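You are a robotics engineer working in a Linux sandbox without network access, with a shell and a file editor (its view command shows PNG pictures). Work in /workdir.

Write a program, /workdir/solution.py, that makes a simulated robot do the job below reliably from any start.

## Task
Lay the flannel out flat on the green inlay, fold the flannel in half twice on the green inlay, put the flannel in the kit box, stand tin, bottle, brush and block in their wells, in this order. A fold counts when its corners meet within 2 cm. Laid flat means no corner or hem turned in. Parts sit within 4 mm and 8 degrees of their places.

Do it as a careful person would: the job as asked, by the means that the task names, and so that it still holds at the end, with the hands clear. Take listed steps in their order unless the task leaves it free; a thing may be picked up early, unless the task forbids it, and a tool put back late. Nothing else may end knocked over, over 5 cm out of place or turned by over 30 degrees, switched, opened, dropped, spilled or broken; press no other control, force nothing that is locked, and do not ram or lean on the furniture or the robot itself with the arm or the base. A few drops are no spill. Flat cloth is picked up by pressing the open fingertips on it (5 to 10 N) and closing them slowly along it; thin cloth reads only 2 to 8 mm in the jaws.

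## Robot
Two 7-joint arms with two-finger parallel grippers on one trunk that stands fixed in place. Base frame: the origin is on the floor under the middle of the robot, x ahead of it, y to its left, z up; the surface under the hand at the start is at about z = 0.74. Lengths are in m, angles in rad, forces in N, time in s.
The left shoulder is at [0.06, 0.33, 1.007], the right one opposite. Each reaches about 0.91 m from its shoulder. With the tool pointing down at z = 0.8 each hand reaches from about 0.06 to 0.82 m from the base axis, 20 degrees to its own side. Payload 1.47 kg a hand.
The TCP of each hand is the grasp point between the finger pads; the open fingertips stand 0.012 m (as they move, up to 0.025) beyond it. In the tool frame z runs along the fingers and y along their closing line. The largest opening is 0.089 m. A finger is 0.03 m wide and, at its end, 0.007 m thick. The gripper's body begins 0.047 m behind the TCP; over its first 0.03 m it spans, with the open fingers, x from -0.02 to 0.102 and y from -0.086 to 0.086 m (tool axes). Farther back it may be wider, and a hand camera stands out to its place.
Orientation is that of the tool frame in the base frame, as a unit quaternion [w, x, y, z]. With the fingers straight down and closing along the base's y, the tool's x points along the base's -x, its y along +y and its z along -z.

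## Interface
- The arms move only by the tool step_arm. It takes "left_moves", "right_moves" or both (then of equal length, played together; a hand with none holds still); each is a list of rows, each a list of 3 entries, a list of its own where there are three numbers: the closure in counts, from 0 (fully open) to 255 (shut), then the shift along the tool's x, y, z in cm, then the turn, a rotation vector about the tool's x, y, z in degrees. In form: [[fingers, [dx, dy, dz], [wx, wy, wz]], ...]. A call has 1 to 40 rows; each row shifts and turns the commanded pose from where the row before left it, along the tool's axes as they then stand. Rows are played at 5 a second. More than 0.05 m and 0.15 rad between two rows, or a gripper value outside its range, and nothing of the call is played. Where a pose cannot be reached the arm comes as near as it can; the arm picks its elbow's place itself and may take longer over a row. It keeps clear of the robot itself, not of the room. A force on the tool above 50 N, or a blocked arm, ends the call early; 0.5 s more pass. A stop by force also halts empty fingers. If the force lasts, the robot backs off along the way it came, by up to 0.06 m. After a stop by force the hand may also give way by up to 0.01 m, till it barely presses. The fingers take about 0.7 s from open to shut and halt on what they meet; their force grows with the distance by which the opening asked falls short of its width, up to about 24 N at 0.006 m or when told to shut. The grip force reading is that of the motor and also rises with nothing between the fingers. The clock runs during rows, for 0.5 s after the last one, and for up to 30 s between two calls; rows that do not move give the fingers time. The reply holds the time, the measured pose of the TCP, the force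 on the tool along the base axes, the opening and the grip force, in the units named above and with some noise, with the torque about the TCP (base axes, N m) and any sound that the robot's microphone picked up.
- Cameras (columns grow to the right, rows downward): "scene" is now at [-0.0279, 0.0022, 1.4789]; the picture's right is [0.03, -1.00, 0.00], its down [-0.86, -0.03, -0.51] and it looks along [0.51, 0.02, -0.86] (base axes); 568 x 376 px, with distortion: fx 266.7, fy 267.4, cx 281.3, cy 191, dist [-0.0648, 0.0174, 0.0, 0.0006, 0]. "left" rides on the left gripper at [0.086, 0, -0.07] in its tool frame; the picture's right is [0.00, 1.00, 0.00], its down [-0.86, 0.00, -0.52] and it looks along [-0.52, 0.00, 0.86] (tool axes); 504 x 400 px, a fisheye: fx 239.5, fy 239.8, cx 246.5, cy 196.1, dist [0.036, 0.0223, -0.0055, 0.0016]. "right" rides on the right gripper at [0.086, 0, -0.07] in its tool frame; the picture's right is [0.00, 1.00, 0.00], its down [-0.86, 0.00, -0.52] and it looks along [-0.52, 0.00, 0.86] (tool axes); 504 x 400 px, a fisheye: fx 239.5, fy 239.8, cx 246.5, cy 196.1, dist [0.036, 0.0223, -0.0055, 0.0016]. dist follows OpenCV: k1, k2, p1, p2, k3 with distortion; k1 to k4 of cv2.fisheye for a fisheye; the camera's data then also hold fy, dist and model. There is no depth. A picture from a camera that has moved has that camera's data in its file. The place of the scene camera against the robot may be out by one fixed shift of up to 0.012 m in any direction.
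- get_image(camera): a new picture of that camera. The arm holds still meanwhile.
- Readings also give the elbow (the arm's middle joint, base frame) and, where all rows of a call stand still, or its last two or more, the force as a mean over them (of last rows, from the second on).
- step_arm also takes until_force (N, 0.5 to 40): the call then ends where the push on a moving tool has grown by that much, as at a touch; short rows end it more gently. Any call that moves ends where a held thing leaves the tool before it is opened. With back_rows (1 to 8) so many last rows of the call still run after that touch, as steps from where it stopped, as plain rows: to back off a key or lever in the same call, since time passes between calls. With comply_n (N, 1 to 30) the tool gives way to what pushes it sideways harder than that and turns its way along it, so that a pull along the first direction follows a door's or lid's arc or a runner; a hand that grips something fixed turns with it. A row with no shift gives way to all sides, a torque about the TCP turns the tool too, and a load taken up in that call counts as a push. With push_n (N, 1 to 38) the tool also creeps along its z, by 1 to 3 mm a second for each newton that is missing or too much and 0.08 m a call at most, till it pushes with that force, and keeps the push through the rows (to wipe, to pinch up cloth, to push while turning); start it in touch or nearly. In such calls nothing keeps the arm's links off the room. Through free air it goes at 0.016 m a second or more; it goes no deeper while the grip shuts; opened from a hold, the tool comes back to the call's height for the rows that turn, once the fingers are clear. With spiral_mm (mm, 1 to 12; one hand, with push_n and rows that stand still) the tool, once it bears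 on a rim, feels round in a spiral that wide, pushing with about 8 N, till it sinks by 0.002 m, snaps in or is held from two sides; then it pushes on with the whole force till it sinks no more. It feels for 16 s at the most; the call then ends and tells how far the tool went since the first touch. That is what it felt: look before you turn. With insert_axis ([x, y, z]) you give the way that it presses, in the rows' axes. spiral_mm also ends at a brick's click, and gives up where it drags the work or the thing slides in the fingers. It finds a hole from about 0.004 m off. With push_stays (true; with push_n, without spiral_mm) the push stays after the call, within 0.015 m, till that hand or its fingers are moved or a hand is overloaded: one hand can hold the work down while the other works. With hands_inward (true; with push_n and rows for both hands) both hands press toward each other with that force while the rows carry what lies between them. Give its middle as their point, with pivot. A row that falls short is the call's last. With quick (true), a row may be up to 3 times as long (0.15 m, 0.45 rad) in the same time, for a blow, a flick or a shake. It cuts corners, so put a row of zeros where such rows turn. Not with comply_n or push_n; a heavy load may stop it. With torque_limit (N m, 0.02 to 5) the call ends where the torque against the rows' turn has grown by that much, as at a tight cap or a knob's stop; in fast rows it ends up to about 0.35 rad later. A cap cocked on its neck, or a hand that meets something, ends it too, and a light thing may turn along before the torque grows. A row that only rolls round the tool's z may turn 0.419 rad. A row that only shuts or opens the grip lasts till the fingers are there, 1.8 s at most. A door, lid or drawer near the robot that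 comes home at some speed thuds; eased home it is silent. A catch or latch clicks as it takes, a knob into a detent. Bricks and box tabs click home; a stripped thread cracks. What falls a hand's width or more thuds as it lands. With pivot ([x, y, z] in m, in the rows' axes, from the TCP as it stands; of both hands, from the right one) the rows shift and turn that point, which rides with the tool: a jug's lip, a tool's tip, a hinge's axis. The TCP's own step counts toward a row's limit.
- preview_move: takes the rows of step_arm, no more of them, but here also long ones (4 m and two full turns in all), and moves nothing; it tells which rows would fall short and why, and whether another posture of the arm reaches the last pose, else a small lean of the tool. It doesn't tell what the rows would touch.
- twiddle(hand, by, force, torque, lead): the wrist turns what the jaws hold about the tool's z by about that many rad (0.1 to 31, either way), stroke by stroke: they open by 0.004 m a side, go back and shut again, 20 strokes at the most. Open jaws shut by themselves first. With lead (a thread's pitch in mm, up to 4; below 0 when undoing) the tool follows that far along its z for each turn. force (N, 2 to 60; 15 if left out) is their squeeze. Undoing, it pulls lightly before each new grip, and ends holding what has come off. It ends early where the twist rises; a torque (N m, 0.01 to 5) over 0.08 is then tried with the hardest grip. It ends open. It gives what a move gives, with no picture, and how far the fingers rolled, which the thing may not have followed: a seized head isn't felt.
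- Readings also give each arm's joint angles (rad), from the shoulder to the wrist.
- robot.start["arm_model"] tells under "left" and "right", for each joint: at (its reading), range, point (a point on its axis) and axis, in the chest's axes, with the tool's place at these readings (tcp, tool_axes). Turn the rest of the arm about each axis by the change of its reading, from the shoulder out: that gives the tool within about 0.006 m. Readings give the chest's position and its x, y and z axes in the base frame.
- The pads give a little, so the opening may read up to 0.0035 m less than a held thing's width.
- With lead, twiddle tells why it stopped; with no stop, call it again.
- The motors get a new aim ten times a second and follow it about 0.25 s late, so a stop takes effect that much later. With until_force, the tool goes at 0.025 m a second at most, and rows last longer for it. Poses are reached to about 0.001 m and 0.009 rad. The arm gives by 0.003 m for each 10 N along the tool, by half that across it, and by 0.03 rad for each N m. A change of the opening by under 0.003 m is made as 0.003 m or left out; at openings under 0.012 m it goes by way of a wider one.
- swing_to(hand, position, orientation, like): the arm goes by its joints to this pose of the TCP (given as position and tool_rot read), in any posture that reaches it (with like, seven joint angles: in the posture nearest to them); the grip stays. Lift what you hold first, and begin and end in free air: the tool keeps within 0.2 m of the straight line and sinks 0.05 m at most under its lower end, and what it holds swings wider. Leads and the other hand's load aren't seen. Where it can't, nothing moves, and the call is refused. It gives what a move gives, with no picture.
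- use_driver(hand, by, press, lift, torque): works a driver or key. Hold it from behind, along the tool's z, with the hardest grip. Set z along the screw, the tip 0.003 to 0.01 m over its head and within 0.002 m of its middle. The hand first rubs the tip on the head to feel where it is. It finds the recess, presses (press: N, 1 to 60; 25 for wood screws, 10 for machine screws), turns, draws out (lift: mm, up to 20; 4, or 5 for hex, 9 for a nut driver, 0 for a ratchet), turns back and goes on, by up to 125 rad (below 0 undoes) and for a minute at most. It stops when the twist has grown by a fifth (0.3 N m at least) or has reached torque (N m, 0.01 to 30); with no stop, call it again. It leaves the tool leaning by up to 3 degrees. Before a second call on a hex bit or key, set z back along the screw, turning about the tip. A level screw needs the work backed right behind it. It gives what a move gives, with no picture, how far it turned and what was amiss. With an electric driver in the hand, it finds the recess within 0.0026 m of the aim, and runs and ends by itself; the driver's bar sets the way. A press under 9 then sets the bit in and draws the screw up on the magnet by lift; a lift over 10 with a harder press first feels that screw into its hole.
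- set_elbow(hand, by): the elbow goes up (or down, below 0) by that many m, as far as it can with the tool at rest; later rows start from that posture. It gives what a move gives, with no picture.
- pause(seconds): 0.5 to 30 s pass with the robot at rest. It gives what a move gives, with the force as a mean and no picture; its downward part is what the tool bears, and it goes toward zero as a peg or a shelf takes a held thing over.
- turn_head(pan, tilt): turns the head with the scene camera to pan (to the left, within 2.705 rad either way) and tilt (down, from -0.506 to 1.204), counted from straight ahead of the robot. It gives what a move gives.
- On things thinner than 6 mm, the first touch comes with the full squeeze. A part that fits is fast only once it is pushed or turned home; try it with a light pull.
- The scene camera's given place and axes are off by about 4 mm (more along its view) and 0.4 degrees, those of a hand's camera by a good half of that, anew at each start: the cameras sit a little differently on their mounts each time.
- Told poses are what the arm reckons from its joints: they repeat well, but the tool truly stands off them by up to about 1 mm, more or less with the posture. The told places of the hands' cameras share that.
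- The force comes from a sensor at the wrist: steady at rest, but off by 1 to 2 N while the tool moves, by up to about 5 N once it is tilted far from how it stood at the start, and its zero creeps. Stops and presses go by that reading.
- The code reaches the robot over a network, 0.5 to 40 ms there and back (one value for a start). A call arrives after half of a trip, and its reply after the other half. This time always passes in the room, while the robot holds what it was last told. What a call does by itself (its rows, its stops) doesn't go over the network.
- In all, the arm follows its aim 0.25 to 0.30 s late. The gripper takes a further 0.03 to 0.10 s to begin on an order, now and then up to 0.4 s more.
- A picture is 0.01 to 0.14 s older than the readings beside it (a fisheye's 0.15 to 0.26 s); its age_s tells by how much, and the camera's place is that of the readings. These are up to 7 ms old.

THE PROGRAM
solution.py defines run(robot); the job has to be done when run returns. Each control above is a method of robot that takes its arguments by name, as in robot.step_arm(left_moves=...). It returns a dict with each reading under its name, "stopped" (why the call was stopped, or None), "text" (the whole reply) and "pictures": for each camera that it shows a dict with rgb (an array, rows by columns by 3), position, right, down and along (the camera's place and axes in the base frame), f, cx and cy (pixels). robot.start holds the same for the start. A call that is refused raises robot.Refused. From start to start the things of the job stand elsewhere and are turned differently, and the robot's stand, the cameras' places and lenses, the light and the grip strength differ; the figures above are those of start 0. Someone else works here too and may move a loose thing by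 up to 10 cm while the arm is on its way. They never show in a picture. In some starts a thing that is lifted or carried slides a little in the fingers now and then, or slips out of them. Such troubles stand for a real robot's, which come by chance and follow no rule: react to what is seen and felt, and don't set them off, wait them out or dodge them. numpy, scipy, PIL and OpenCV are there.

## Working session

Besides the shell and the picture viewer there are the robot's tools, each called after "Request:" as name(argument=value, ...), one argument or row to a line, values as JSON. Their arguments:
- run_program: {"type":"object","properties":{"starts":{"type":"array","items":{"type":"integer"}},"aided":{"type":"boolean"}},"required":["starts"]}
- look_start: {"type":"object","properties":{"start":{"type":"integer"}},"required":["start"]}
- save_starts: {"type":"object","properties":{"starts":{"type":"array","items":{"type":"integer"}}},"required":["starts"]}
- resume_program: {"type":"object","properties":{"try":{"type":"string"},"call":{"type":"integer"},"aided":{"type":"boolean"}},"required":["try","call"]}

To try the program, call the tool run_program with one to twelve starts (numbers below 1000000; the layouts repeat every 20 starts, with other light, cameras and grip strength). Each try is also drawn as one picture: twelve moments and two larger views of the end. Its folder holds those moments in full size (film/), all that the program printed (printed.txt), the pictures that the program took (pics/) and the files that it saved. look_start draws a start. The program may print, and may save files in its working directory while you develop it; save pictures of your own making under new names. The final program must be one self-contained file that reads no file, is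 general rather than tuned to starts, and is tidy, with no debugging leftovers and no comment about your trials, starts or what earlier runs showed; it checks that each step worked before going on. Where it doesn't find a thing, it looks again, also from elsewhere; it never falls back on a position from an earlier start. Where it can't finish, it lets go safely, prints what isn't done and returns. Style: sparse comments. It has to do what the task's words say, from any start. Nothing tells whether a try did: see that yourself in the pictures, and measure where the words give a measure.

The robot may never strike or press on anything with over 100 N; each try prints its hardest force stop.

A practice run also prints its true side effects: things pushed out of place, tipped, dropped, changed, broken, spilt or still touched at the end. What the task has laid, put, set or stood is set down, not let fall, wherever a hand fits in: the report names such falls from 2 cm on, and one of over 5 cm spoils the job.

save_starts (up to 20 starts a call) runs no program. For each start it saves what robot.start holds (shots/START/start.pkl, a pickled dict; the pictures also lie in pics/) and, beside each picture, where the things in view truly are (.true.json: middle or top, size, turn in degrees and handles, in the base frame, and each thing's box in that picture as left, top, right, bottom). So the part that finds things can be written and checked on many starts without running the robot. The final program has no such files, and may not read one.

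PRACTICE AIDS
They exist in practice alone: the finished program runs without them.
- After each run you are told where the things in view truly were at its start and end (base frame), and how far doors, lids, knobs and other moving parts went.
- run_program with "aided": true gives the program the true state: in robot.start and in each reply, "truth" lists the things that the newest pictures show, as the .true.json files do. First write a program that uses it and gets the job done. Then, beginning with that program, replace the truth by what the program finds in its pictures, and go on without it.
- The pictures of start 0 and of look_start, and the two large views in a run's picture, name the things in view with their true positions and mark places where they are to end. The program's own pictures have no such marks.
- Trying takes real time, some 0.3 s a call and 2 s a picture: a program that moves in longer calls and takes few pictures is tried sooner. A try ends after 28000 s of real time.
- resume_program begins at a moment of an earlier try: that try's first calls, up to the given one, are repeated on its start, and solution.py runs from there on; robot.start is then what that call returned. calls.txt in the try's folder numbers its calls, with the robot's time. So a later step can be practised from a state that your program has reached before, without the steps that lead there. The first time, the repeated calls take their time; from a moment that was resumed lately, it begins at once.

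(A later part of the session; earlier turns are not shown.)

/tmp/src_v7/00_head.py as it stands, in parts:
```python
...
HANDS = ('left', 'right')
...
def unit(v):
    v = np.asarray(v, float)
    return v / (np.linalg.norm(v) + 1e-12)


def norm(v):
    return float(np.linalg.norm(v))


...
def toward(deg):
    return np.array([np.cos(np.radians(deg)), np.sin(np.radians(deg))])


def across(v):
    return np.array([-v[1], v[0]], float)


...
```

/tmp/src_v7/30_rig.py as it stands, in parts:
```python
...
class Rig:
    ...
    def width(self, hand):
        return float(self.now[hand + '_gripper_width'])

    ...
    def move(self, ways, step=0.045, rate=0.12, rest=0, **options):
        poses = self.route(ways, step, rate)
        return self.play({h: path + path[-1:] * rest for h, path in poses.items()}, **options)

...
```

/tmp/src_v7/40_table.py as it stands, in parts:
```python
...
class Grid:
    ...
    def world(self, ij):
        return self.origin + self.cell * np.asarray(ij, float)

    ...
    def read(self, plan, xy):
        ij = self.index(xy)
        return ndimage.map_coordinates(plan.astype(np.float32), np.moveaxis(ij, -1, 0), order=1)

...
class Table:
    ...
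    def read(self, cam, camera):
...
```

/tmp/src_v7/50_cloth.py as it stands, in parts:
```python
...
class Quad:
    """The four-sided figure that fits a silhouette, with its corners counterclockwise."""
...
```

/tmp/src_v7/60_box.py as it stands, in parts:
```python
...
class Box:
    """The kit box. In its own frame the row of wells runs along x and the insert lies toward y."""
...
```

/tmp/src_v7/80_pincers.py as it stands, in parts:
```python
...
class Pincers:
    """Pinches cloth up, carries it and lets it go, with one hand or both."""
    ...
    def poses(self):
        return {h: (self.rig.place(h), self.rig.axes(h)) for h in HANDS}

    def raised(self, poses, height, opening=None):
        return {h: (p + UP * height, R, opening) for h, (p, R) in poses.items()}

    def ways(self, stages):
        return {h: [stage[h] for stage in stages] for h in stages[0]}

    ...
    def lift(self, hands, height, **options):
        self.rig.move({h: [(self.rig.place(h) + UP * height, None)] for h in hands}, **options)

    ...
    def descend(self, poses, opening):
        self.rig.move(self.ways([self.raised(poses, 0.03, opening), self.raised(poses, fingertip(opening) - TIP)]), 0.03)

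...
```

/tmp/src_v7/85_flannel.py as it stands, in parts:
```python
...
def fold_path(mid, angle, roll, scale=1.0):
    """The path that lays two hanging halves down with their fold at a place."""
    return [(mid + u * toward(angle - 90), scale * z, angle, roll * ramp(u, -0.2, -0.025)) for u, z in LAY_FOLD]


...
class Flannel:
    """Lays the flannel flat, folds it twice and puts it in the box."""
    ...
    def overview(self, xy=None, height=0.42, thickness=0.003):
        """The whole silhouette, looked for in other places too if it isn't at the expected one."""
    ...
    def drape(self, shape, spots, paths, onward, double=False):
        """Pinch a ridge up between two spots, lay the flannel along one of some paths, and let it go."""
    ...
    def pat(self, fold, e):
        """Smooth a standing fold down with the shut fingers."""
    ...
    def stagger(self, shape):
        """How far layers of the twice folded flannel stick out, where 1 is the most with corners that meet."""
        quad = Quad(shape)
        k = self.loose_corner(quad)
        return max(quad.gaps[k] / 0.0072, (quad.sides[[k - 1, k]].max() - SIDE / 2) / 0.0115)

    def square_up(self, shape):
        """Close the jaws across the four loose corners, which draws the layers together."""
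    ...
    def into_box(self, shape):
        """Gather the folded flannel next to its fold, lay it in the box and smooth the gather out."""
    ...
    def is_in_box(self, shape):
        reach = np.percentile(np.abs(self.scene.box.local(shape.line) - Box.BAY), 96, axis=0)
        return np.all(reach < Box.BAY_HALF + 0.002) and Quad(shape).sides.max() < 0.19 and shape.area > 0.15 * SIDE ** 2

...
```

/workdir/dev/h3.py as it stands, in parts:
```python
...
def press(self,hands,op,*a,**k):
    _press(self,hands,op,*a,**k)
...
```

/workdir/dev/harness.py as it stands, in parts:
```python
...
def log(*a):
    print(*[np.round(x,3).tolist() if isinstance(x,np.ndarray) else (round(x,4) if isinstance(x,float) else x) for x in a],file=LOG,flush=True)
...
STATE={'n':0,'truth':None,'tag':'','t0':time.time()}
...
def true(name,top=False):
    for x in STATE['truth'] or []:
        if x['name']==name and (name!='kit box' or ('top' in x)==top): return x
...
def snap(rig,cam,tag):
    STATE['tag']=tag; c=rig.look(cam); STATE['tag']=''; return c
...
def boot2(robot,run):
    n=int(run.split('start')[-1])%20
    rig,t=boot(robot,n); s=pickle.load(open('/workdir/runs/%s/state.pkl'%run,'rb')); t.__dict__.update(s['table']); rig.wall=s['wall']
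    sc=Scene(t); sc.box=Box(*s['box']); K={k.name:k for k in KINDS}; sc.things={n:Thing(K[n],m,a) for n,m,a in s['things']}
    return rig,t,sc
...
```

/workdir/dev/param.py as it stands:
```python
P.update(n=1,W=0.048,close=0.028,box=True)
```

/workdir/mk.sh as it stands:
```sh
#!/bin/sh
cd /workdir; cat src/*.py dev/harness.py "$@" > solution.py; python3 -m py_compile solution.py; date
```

```bash
cd /workdir; cat src/30_rig.py | sed -n 1,244p; cat src/00_head.py | sed -n 1,78p
```

```text
OPENINGS = [0.0, 0.0056, 0.0121, 0.0187, 0.0328, 0.0468, 0.068, 0.0887]
COUNTS = [255, 240, 220, 200, 160, 120, 60, 0]


# Balls that wrap a gripper and its camera: x, y, z in the tool's axes, and radius.
HAND_BALLS = np.array([
    [0, 0.01, 0.005, 0.02], [0, -0.01, 0.005, 0.02], [0, 0.03, -0.055, 0.027], [0, -0.03, -0.055, 0.027],
    [0, 0.018, -0.1, 0.037], [0, -0.018, -0.1, 0.037], [0, 0, -0.16, 0.048], [0, 0, -0.205, 0.045],
    [0, 0, -0.255, 0.047], [-0.04, 0, -0.1, 0.026], [0.097, 0, -0.085, 0.023], [0.06, 0, -0.11, 0.016]])


def fingertip(opening):
    """How far the fingertips stand beyond the TCP."""
    return float(np.interp(opening, [0.03, 0.045, 0.06, 0.075, 0.0887], [0.025, 0.0235, 0.021, 0.0172, 0.012]))


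def finger_balls(opening):
    """Small balls that wrap the two fingers, as in HAND_BALLS."""
    heights = np.linspace(fingertip(opening) - 0.0035, -0.03, 7)
    radii = 0.0035 + 0.14 * (heights[0] - heights)
    return np.array([(x * (0.015 - r), y * (opening / 2 + r), z, r)
                     for z, r in zip(heights, radii) for x in (-1, 0, 1) for y in (-1, 1)])


def counts(width):
    return int(round(np.interp(width, OPENINGS, COUNTS)))


class Rig:
    """The two arms and the cameras, commanded in the base frame."""

    def __init__(self, robot):
        self.robot = robot
        self.now = robot.start
        chest = np.array(self.now['chest position'], float)
        self.chain = {h: Chain(self.now['arm_model'][h], chest, self.now['chest axes']) for h in HANDS}
        self.wall, self.ceiling = -np.inf, np.inf
        self.opening = {h: self.width(h) if self.width(h) > 0.009 else 0.0 for h in HANDS}

    def call(self, name, **args):
        reply = getattr(self.robot, name)(**args)
        if 'left_position' in reply:
            self.now = reply
        return reply

    def look(self, camera):
        return Cam(self.call('get_image', camera=camera)['pictures'][camera])

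    def place(self, hand):
        return np.array(self.now[hand + '_position'], float)

    def axes(self, hand):
        w, x, y, z = self.now[hand + '_tool_rot']
        return Rotation.from_quat([x, y, z, w]).as_matrix()

    def joints(self, hand):
        return np.array(self.now[hand + '_joint angles'], float)

    def width(self, hand):
        return float(self.now[hand + '_gripper_width'])

    def force(self, hand):
        return np.array(self.now.get(hand + '_mean force', self.now[hand + '_force']), float)

    def azimuth(self, hand, p):
        return bearing(p[:2] - self.chain[hand].point[0][:2])

    def elbow_turn(self, hand, p, R):
        """The third joint's angle: the right arm reaches left partly by it, to keep its elbow off the wall."""
        return 0.5 * np.radians(max(self.azimuth(hand, p - 0.15 * R[:, 2]), 0.0)) if hand == 'right' else 0.0

    def posture(self, hand, p, R):
        """Joint angles for a pose with the elbow up; None if out of reach."""
        chain = self.chain[hand]
        side = chain.axis[0][2]
        az = self.azimuth(hand, p - 0.15 * R[:, 2])
        roll, third = np.radians(wrap(aim_of(R)[0] - az)), self.elbow_turn(hand, p, R)
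        q = chain.solve(p, R, [side * np.radians(az) - third, 0.2, third, 1.9, 0, 1.0, -side * roll], lean=third)
        if q is None:
            return None
        q[[4, 6]] = wrap(q[[4, 6]], 2 * np.pi)
        return q if chain.allows(q) else None

    def comfortable(self, hand, p, R, bend=0.75):
        q = self.posture(hand, p, R)
        return q is not None and bend < q[3] < 2.97 and self.off_wall(hand, q) > 0.008

    def off_wall(self, hand, q):
        points, radii = self.balls(hand, q, 0.0887)
        return np.min(points[:, 1] - radii) - self.wall

    def reach(self, hand, place, heading, lean=(0.0, 0.0), along=None):
        """The pose place(axes) with no more added lean (outward, or only along a line) than the arm needs."""
        out = toward(self.azimuth(hand, place(aim(heading, lean))))
        if along is not None:
            out = along * np.sign(along @ out)
        for more in sorted(range(-30, 46, 3), key=abs):
            R = aim(heading, lean + more * out)
            if self.comfortable(hand, place(R), R, 0.96):
                return place(R), R
        raise Unreachable

    def swing(self, hand, p, R):
        """Go to a pose by the joints, higher up if the hand would dip toward the table on the way."""
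        p0, R0 = self.place(hand), self.axes(hand)
        for lift in (0.0, 0.05, 0.1):
            q0 = self.chain[hand].solve(p0 + lift * UP, R0, self.joints(hand))
            q1 = self.posture(hand, p + lift * UP, R)
            if q0 is None or q1 is None:
                return
            path = [self.balls(hand, q, 0.0887) for q in np.linspace(q0, q1, 16)]
            sides, lows = np.array([np.min(points[:, 1:] - radii[:, None], 0) for points, radii in path]).T
            if sides.min() < min(sides[0] - 0.004, self.wall):
                return
            if lows.min() > min(lows[0] - lift, lows[-1] - lift, self.ceiling) - 0.005:
                break
        if lift and self.move({hand: [(p0 + lift * UP, None)]}):
            return
        x, y, z, w = Rotation.from_matrix(R).as_quat()
        try:
            reply = self.call('swing_to', hand=hand, position=(p + lift * UP).tolist(),
                              orientation=[w, x, y, z], like=q1.tolist())
        except self.robot.Refused:
            return
        if reply['stopped']:
            raise Unreachable('the %s arm is blocked' % hand)
        if lift:
            self.move({hand: [(p, R)]}, rest=1)

    def balls(self, hand, q, opening):
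        tcp, R, points, axes = self.chain[hand].frames(q)
        local = HAND_BALLS[:, :3].copy()
        local[:4, 1] += np.sign(local[:4, 1]) * opening * np.array([0.45, 0.45, 0.35, 0.35])
        elbow, wrist = points[3], points[5]
        bend = wrist + axes[4] * (axes[4] @ (elbow - wrist))
        fore, yoke = bend - wrist, wrist - 0.055 * axes[5]
        limb = [wrist, yoke, yoke + 0.2 * fore, wrist + 0.45 * fore, wrist + 0.7 * fore, bend, elbow]
        return np.vstack([tcp + local @ R.T, limb]), np.r_[HAND_BALLS[:, 3], 0.05, 0.047, 0.042, 0.058, 0.058, 0.07, 0.11]

    def room(self, q, opening):
        """The least gap between the two arms, from a hand to its own arm's column, or from an arm to the wall."""
        def gap(a, ra, b, rb):
            return np.min(np.linalg.norm(a[:, None] - b, axis=-1) - ra[:, None] - rb)

        arms = [self.balls(h, q[h], opening[h]) for h in HANDS]
        gaps = [gap(*arms[0], *arms[1]), np.min(arms[1][0][:, 1] - arms[1][1]) - self.wall + 0.004]
        for hand, (points, radii) in zip(HANDS, arms):
            shoulder, n = self.chain[hand].point[0], len(HAND_BALLS)
            column = np.array([shoulder - 0.2 * UP, shoulder - 0.11 * UP, shoulder, (shoulder + points[-1]) / 2])
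            gaps.append(gap(points[:n], radii[:n], column, np.array([0.065, 0.07, 0.095, 0.07])))
        return min(gaps)

    def rehearse(self, poses, q=None, clearance=None):
        """Follow poses in thought as the arm would; gives the least gap (-1 if it can't) and the last joints."""
        q = dict(q or {h: self.joints(h) for h in HANDS})
        opening, gap = dict(self.opening), np.inf
        for stage in zip(*poses.values()):
            for hand, (p, R, width) in zip(poses, stage):
                q[hand], opening[hand] = self.chain[hand].solve(p, R, q[hand], rounds=10), width
                if q[hand] is None or not self.chain[hand].allows(q[hand]):
                    return -1.0, None
                if clearance:
                    gap = min(gap, clearance(hand, q[hand], width))
            gap = min(gap, self.room(q, opening))
            if gap < -0.01:
                return gap, None
        return gap, q

    def route(self, ways, step=0.045, rate=0.12, start=None):
        """Rows' poses through each hand's waypoints (place, axes[, opening]); None keeps the value."""
        state = dict(start or {h: (self.place(h), self.axes(h), self.opening[h]) for h in ways})
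        poses = {h: [] for h in ways}
        for stage in zip(*ways.values()):
            legs, rows = {}, 1
            for hand, point in zip(ways, stage):
                p0, R0, w0 = state[hand]
                p1, R1, w1 = [old if new is None else new for new, old in zip((*point, None), state[hand])]
                (h0, l0), (h1, l1) = aim_of(R0), aim_of(R1)
                a0, a1 = self.azimuth(hand, p0), self.azimuth(hand, p1)
                twist = wrap(h1 - h0)
                if max(norm(l0), norm(l1)) < 40 and abs(twist) > 12:
                    twist = a1 + wrap(h1 - a1) - a0 - wrap(h0 - a0)  # never through the wrist's end stop
                swept = np.radians(np.hypot(twist, norm(l1 - l0)))
                rows = max(rows, int(np.ceil(norm(p1 - p0) / step)), int(np.ceil(swept / rate)))
                legs[hand] = (p0, p1 - p0, h0, twist, l0, l1 - l0, w0, w1 - w0)
                state[hand] = (np.asarray(p1, float), R1, w1)
            for hand, (p0, dp, h0, dh, l0, dl, w0, dw) in legs.items():
                poses[hand] += [(p0 + u * dp, aim(h0 + u * dh, l0 + u * dl), w0 + u * dw)
                                for u in np.arange(1, rows + 1) / rows]
        return poses

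    def play(self, poses, **options):
        rows = {}
        for hand, path in poses.items():
            p, R = self.place(hand), self.axes(hand)
            rows[hand] = []
            for q, S, width in path:
                rows[hand].append([counts(width), np.round(R.T @ (q - p) * 100, 4).tolist(),
                                   np.round(np.degrees(turn_of(R.T @ S)), 4).tolist()])
                p, R = q, S
        for i in range(0, max(map(len, rows.values())), 40):
            reply = self.call('step_arm', **{h + '_moves': r[i:i + 40] for h, r in rows.items()}, **options)
            for hand, path in poses.items():
                self.opening[hand] = path[min(i + 39, len(path) - 1)][2]
            if reply['stopped']:
                return reply['stopped']
        return None

    def move(self, ways, step=0.045, rate=0.12, rest=0, **options):
        poses = self.route(ways, step, rate)
        return self.play({h: path + path[-1:] * rest for h, path in poses.items()}, **options)

    def fly(self, ways, drift=0.7):
        """Free moves of empty hands: along the waypoints if the arms can, else by the joints to the last one."""
        poses = self.route(ways, 0.09, 0.26)
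        gap, q = self.rehearse(poses)
        if gap > 0.004 and all(abs(q[h][2] - self.elbow_turn(h, *poses[h][-1][:2])) < drift for h in ways):
            if self.play({h: path + path[-1:] * 2 for h, path in poses.items()}, quick=True):
                return False
        if not self.arrived(poses):
            try:
                for hand in list(ways) * len(ways):
                    if not self.arrived({hand: poses[hand]}):
                        self.swing(hand, *poses[hand][-1][:2])
            except Unreachable:
                return False
            widths = {h: path[-1][2] for h, path in poses.items() if counts(path[-1][2]) != counts(self.opening[h])}
            if widths and self.arrived(poses):
                self.grip(widths)
        return self.arrived(poses)

    def arrived(self, poses, slack=0.012):
        return all(norm(self.place(h) - path[-1][0]) < slack and norm(turn_of(self.axes(h).T @ path[-1][1])) < 0.06
                   for h, path in poses.items())

    def grip(self, widths, rows=1, rest=0, **options):
        moves = {}
        for hand, width in widths.items():
            way = list(np.linspace(self.opening[hand], width, rows + 1)[1:]) + [width] * rest
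            moves[hand + '_moves'] = [[counts(w), [0, 0, 0], [0, 0, 0]] for w in way]
            self.opening[hand] = width
        return self.call('step_arm', **moves, **options)['stopped']


import itertools

import cv2
import numpy as np
from scipy import ndimage, optimize
from scipy.spatial.transform import Rotation

HANDS = ('left', 'right')
SIDES = {'left': 1, 'right': -1}
EYE = np.array([0.086, 0.0, -0.07])
UP = np.array([0.0, 0.0, 1.0])


class Trouble(Exception):
    """A step could not be done."""


class Unreachable(Trouble):
    """An arm can't take a pose."""


def unit(v):
    v = np.asarray(v, float)
    return v / (np.linalg.norm(v) + 1e-12)


def norm(v):
    return float(np.linalg.norm(v))


def wrap(deg, period=360.0):
    return (deg + period / 2) % period - period / 2


def bearing(v):
    return float(np.degrees(np.arctan2(v[1], v[0])))


def toward(deg):
    return np.array([np.cos(np.radians(deg)), np.sin(np.radians(deg))])


def across(v):
    return np.array([-v[1], v[0]], float)


def at(xy, z):
    return np.array([xy[0], xy[1], z], float)


def ramp(x, zero, one):
    return np.clip((x - zero) / (one - zero), 0.0, 1.0)


def turn(rotvec):
    return cv2.Rodrigues(np.asarray(rotvec, float))[0]


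def turn_of(R):
    return Rotation.from_matrix(R).as_rotvec()


def spin(deg):
    return turn(UP * np.radians(deg))


def aim(heading, lean=(0.0, 0.0)):
    """Tool axes with the camera side toward a heading and the fingers leaning off the plumb line (degrees)."""
    tilt = turn(np.radians([lean[1], -lean[0], 0.0]))
    return tilt @ spin(heading) @ np.diag([1.0, -1.0, -1.0])


def aim_of(R):
    z = R[:, 2]
    lean = unit(z[:2]) * np.degrees(np.arctan2(norm(z[:2]), -z[2]))
    return bearing(turn(np.radians([-lean[1], lean[0], 0.0])) @ R[:, 0]), lean
```

```bash
cd /workdir
cat > dev/y5.py <<'E'
# fold 2 with a tall ridge from a once-folded moment
P=dict(run='048_start47',shift=0.0,W=0.0866,stop=0.0135,F=10,up=0,scale=0.82,rolls=(30,22,12,0),pat=0.04,inset=0.015,shut=0.0,n=9,box=False,jog=False)
exec(open('/workdir/dev/param.py').read())
def cor(tag,rig=None,cams=('left',)):
    for c in cams if rig else (): snap(rig,c,tag)
    f=true('flannel')
    if not f: log(tag,None); return
    C=np.array(f['own_corners']); log('C',tag,'xy %.0f'%(1e3*max(norm((a-b)[:2]) for a in C for b in C)),np.round(1e3*(C-(0,0,.74))).astype(int).tolist(),'top',f['top_z'],[rig.width(h) for h in HANDS] if rig else ''); return C
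WIDE0=WIDE
def gather(self,tries):
    W=P['W']; poses=tries[0]; C0=cor('before')
    self.descend(poses,W)
    ramp_=[W,W,W,*np.linspace(W,P['stop'],P['n'])]
    if P['up']:
        self.press(HANDS,ramp_,P['F']); log('T',[self.rig.now[h+'_wrist_torque'] for h in HANDS]); C1=cor('ridge',self.rig,HANDS); log('along',np.round(1e3*(C1-C0)[:,:2]@across(STATE['e'])))
        self.lift(HANDS,P['up'],rest=1); now=self.poses()
        self.rig.move(self.ways([self.raised(now,0.0,P['shut'])]+[self.raised(now,0.03)]*2))
    else:
        self.press(HANDS,ramp_+[P['shut']],P['F']); self.lift(HANDS,0.04,rest=1)
    C1=cor('pinched',self.rig,HANDS); log('along',np.round(1e3*(C1-C0)[:,:2]@across(STATE['e'])),[self.rig.now[h+'_finger_force'] for h in HANDS])
    return True
Pincers.holding=lambda s,hands=HANDS:all(s.rig.opening[h]<0.012 and s.rig.width(h)>0.0007 for h in hands)
def fold_twice(self, shape):
    global WIDE
    quad = Quad(shape)
    k = min(np.argsort(quad.sides)[2:], key=lambda side: -quad.middles[side] @ toward(115))
    e = across(unit(quad.middles[k - 1] - quad.middles[k - 3]))
    e *= np.sign(e @ toward(115)); STATE['e']=e
    hem, fold = (quad.middles[i] + P['shift'] * across(e) for i in (k, k - 2))
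    C=np.array(true('flannel')['own_corners']); log('mid err',np.round(1e3*(C[:,:2].mean(0)-hem)@across(e),1))
    spots = [(hem - P['inset'] * e, fold + 0.013 * e)]
    mid = np.array([max(0.52, self.table.low[0] + 0.17), self.home[1] - 0.05])
    WIDE=P['W']; g=Pincers.gather; Pincers.gather=gather
    if self.drape(shape, spots, [fold_path(mid, 90, roll, P['scale']) for roll in P['rolls']], (0.02, 0), True):
        cor('laid',self.rig)
        self.pat(mid + (P['pat'], 0), toward(90))
    WIDE=WIDE0; Pincers.gather=g
    return self.overview(mid - (0.055, 0), 0.26, 0.006)
_go=Pincers.go
def go(self,*a,**k):
    r=_go(self,*a,**k)
    cor('hang' if k.get('rest') else 'down',self.rig)
    return r
Pincers.go=go
def run(robot):
    rig,t,sc=boot2(robot,P['run']); fl=Flannel(sc); hands=fl.hands; log(P)
    shape=fl.overview(fl.home+(0.01,0),0.42,0.005)
    shape=fold_twice(fl,shape); cor('fold2'); log('stagger',fl.stagger(shape))
    if P['jog']:
        shape=fl.square_up(shape); cor('jog'); log('stagger',fl.stagger(shape))
    if P['box']:
        fl.into_box(shape); shape=fl.overview(sc.box.world(Box.BAY),0.3,0.012); cor('box'); fl.is_in_box(shape)
    print(*[l for l in open('log.txt') if not l.startswith(('#','   ','{','C before'))],sep='')
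E
echo "P.update(shift=0.003)" > dev/param.py; ./mk.sh dev/h3.py dev/y5.py
```

```text
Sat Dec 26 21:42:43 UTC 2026
```

Request:
resume_program(
  try="048_start47",
  call=103,
  aided=true,
)

```text
start 47: the program crashed; ended at 191 s after 0 calls; force stops 0; side effects: none; picture: runs/063_start47/film.png
truly, at the start (base frame, m): flannel middle [0.433, 0.14, 0.756], its own corners [[0.543, 0.164, 0.741], [0.435, 0.138, 0.741], [0.283, 0.102, 0.741], [0.439, 0.207, 0.741]], 25% lying open; green inlay top [0.47, 0.15, 0.74], turned -90.0 degrees; kit box top [0.402, -0.146, 0.746], turned 175.0 degrees; kit box middle [0.4, -0.179, 0.755], turned 175.0 degrees; polish tin middle [0.594, -0.255, 0.763], turned -42.0 degrees; cleaner bottle middle [0.598, -0.379, 0.751], turned -172.0 degrees; round brush middle [0.594, -0.171, 0.773], turned -83.0 degrees; buffing block middle [0.576, -0.051, 0.752], turned 109.0 degrees; small goods board middle [0.598, -0.207, 0.743], turned -83.0 degrees
truly, at the end (base frame, m): flannel middle [0.467, 0.209, 0.742], its own corners [[0.293, 0.211, 0.746], [0.299, 0.21, 0.744], [0.582, 0.343, 0.741], [0.578, 0.343, 0.743]], 51% lying open; green inlay top [0.47, 0.15, 0.74], turned -90.0 degrees; kit box top [0.402, -0.146, 0.746], turned 175.0 degrees; kit box middle [0.4, -0.179, 0.755], turned 175.0 degrees; polish tin middle [0.594, -0.255, 0.763], turned -42.0 degrees; cleaner bottle middle [0.598, -0.379, 0.751], turned -172.0 degrees; round brush middle [0.594, -0.171, 0.773], turned -83.0 degrees; buffing block middle [0.576, -0.051, 0.752], turned 109.0 degrees; small goods board middle [0.598, -0.207, 0.743], turned -83.0 degrees
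Traceback (most recent call last):
  File "solution.py", line 2468, in <module>
    wrapm(Flannel,'overview',lambda s,r,*a:log('VIEW',STATE['n'],qs(r),tc(),tuck(r)),'over')
    ^^^^^
NameError: name 'wrapm' is not defined. Did you mean: 'wrap'?
```

```bash
cd /workdir; ./mk.sh dev/h2.py dev/h3.py dev/y5.py
```

```text
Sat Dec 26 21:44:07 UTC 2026
```

Request:
resume_program(
  try="048_start47",
  call=103,
  aided=true,
)

```text
start 47: the program ran to its end; ended at 226 s after 23 calls; force stops 0; side effects: none; picture: runs/064_start47/film.png
truly, at the start (base frame, m): flannel middle [0.433, 0.14, 0.756], its own corners [[0.543, 0.164, 0.741], [0.435, 0.138, 0.741], [0.283, 0.102, 0.741], [0.439, 0.207, 0.741]], 25% lying open; green inlay top [0.47, 0.15, 0.74], turned -90.0 degrees; kit box top [0.402, -0.146, 0.746], turned 175.0 degrees; kit box middle [0.4, -0.179, 0.755], turned 175.0 degrees; polish tin middle [0.594, -0.255, 0.763], turned -42.0 degrees; cleaner bottle middle [0.598, -0.379, 0.751], turned -172.0 degrees; round brush middle [0.594, -0.171, 0.773], turned -83.0 degrees; buffing block middle [0.576, -0.051, 0.752], turned 109.0 degrees; small goods board middle [0.598, -0.207, 0.743], turned -83.0 degrees
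truly, at the end (base frame, m): flannel middle [0.477, 0.151, 0.745], its own corners [[0.407, 0.224, 0.751], [0.406, 0.217, 0.748], [0.403, 0.235, 0.748], [0.411, 0.231, 0.743]], 25% lying open; green inlay top [0.47, 0.15, 0.74], turned -90.0 degrees; kit box top [0.402, -0.146, 0.746], turned 175.0 degrees; kit box middle [0.4, -0.179, 0.755], turned 175.0 degrees; polish tin middle [0.594, -0.255, 0.763], turned -42.0 degrees; cleaner bottle middle [0.598, -0.379, 0.751], turned -172.0 degrees; round brush middle [0.594, -0.171, 0.773], turned -83.0 degrees; buffing block middle [0.576, -0.051, 0.752], turned 109.0 degrees; small goods board middle [0.598, -0.207, 0.743], turned -83.0 degrees
VIEW 3 area 0.52 sides [314, 158, 319, 156] diag [355, 352] blunt 5 stray 3 | open 0.51 d [6, 313, 4, 314, 318, 309] 
mid err -5.1
C pinched xy 212 [[340, 231, 6], [346, 231, 4], [528, 328, 1], [525, 323, 5]] top 0.814 [0.0044, 0.0032]
along [-51.0, -51.0, 55.0, 56.0] [2.8, 21.1]
C hang xy 29 [[259, 219, 35], [271, 211, 31], [266, 229, 26], [287, 226, 27]] top 0.922 [0.004, 0.0032]
C down xy 17 [[406, 226, 10], [406, 218, 7], [403, 235, 7], [411, 231, 3]] top 0.781 [0.0044, 0.0032]
DRAPE 16 True
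C laid xy 18 [[406, 225, 11], [406, 217, 7], [403, 235, 7], [411, 231, 3]] top 0.769 [0.0225, 0.0225]
VIEW 23 area 0.27 sides [171, 151, 152, 163] diag [223, 227] blunt 6 stray 4 | open 0.25 d [8, 18, 10, 11, 12, 16] 
C fold2 xy 18 [[407, 224, 11], [406, 217, 8], [403, 235, 8], [411, 231, 3]] top 0.767 
stagger 1.3017
```

```bash
cd /workdir; cat dev/pv.py; ls runs/064_start47/*.pkl; python dev/pv.py 'runs/064_start47/p*.pkl' 4 0.8 2>&1 | tail -3
```

```text
exec(open('/workdir/dev/off.py').read())
# raw pictures of a run: pv.py glob cols scale tags...
ims=[];lb=[]
for d0 in sum([sorted(glob.glob('runs/'+g)) for g in sys.argv[1].split(',')],[]):
  for f in sorted(glob.glob(d0+'/p0*.pkl')+glob.glob(d0+'/p[1-9]*.pkl')):
    tag=f.split('_')[-1][:-4]
    if tag not in sys.argv[4:]: continue
    d=pickle.load(open(f,'rb')); i=d['pic']['rgb'][...,::-1].copy(); cam=Cam(d['pic'])
    x=[x for x in d['truth'] or [] if x['name']=='flannel']
    if x and (d['cam']=='scene' or tag=='over'):
        c=cam.project(np.array(x[0]['centre'],float)); h=70 if d['cam']=='scene' else 120
        M=np.float32([[200/h,0,200-c[0]*200/h],[0,200/h,200-c[1]*200/h]]); i=cv2.warpAffine(i,M,(504,400),flags=cv2.INTER_CUBIC)
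    else: M=np.float32([[1,0,0],[0,1,0]])
    if x:
        for k,p in enumerate(x[0]['own_corners']):
            q=(M@np.r_[cam.project(np.array(p,float)),1]).astype(int).tolist(); cv2.circle(i,q,3,(0,0,255),1); cv2.putText(i,str(k),(q[0]+4,q[1]+4),0,0.45,(255,0,0))
    ims.append(cv2.resize(i,None,fx=float(sys.argv[3]),fy=float(sys.argv[3]),interpolation=cv2.INTER_AREA)); lb.append(d0[5:8]+'/'+d0.split('start')[-1]+' '+f.split('/')[-1][1:-4])
sheet(ims,int(sys.argv[2]),'/tmp/a.png',lb,1)
runs/064_start47/p003_over.pkl
runs/064_start47/p005_hover.pkl
runs/064_start47/p006_hover.pkl
runs/064_start47/p010_pinched.pkl
runs/064_start47/p011_pinched.pkl
runs/064_start47/p013_hang.pkl
runs/064_start47/p015_down.pkl
runs/064_start47/p017_laid.pkl
runs/064_start47/p023_over.pkl
    ~~~~~^^^^^^^^^^^^^^^^^^^^^^^^^^^^^^^^^^^^^^^^
  File "<string>", line 19, in sheet
ValueError: max() iterable argument is empty
```

View /tmp/a.png

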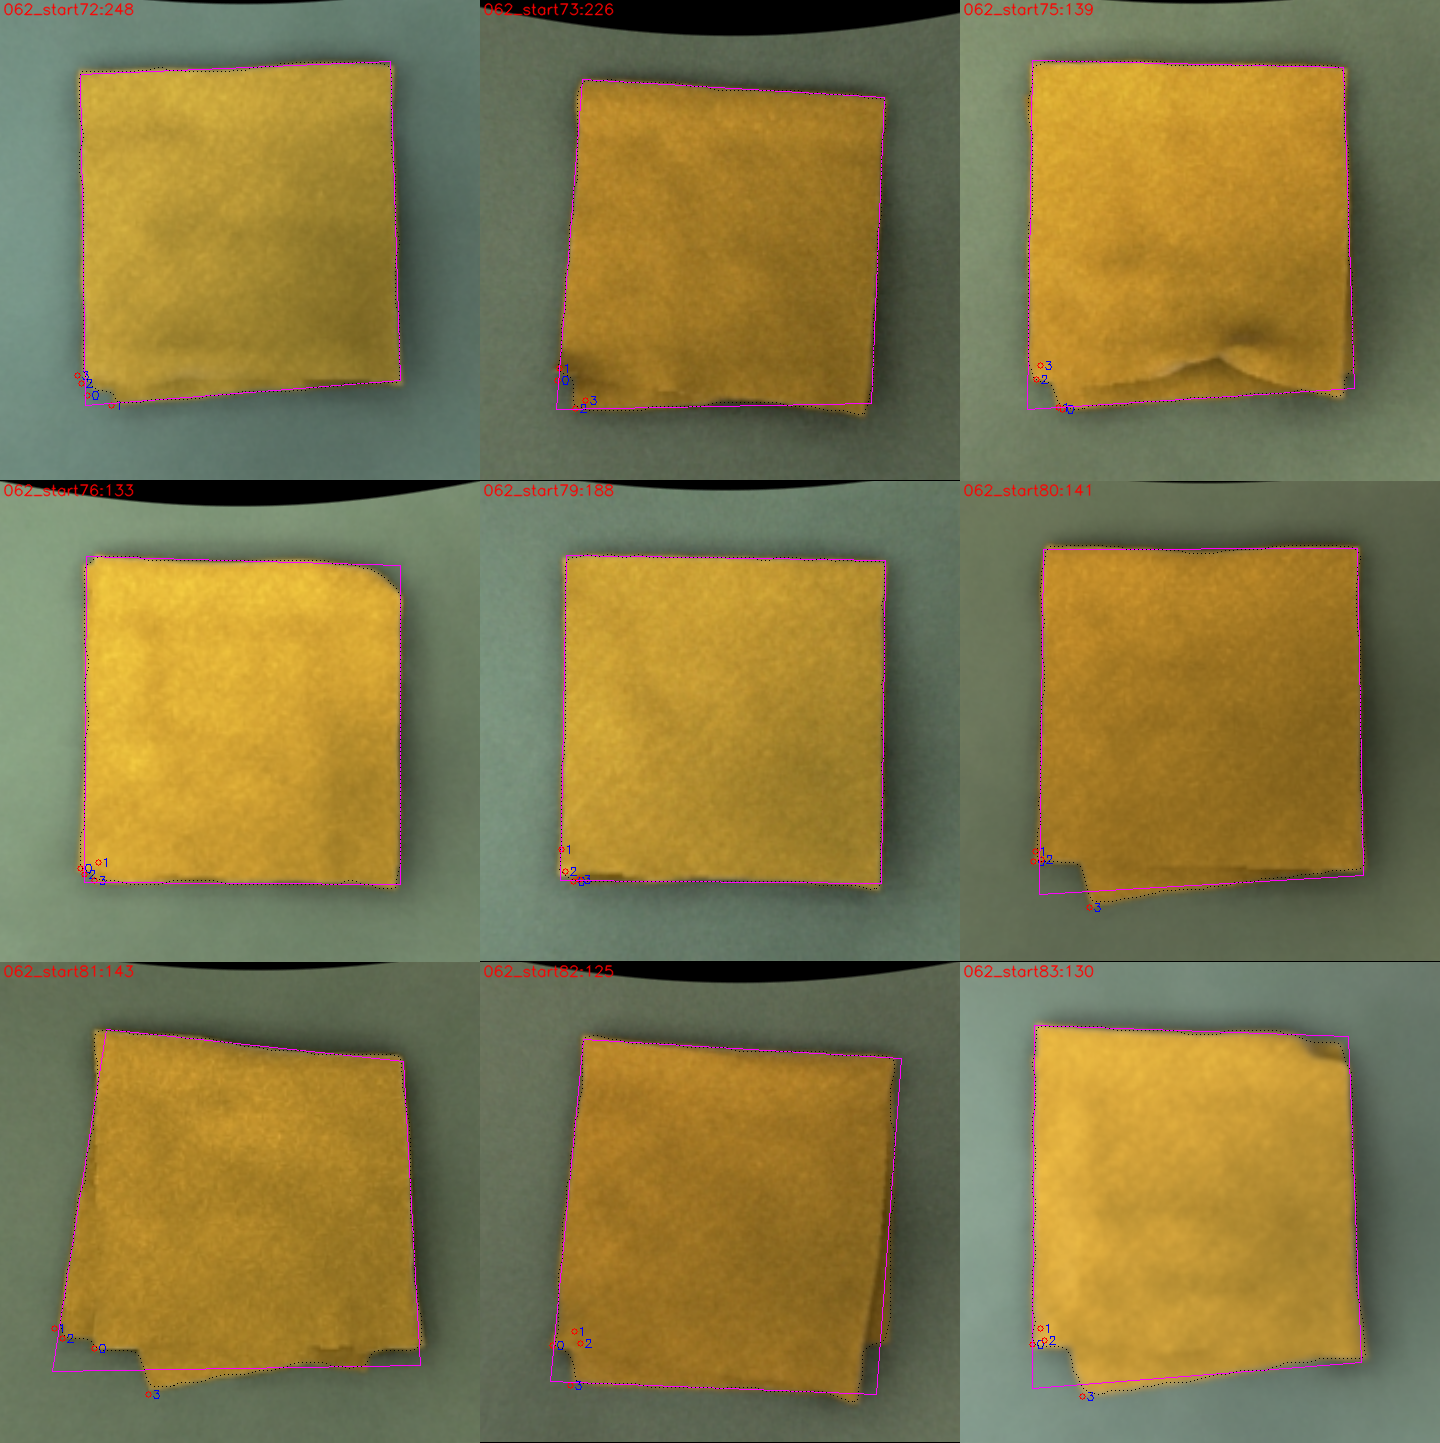

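```bash
cd /workdir; python dev/pv.py '064_*' 3 1 pinched hang down laid over
```

```text
(no output)
```

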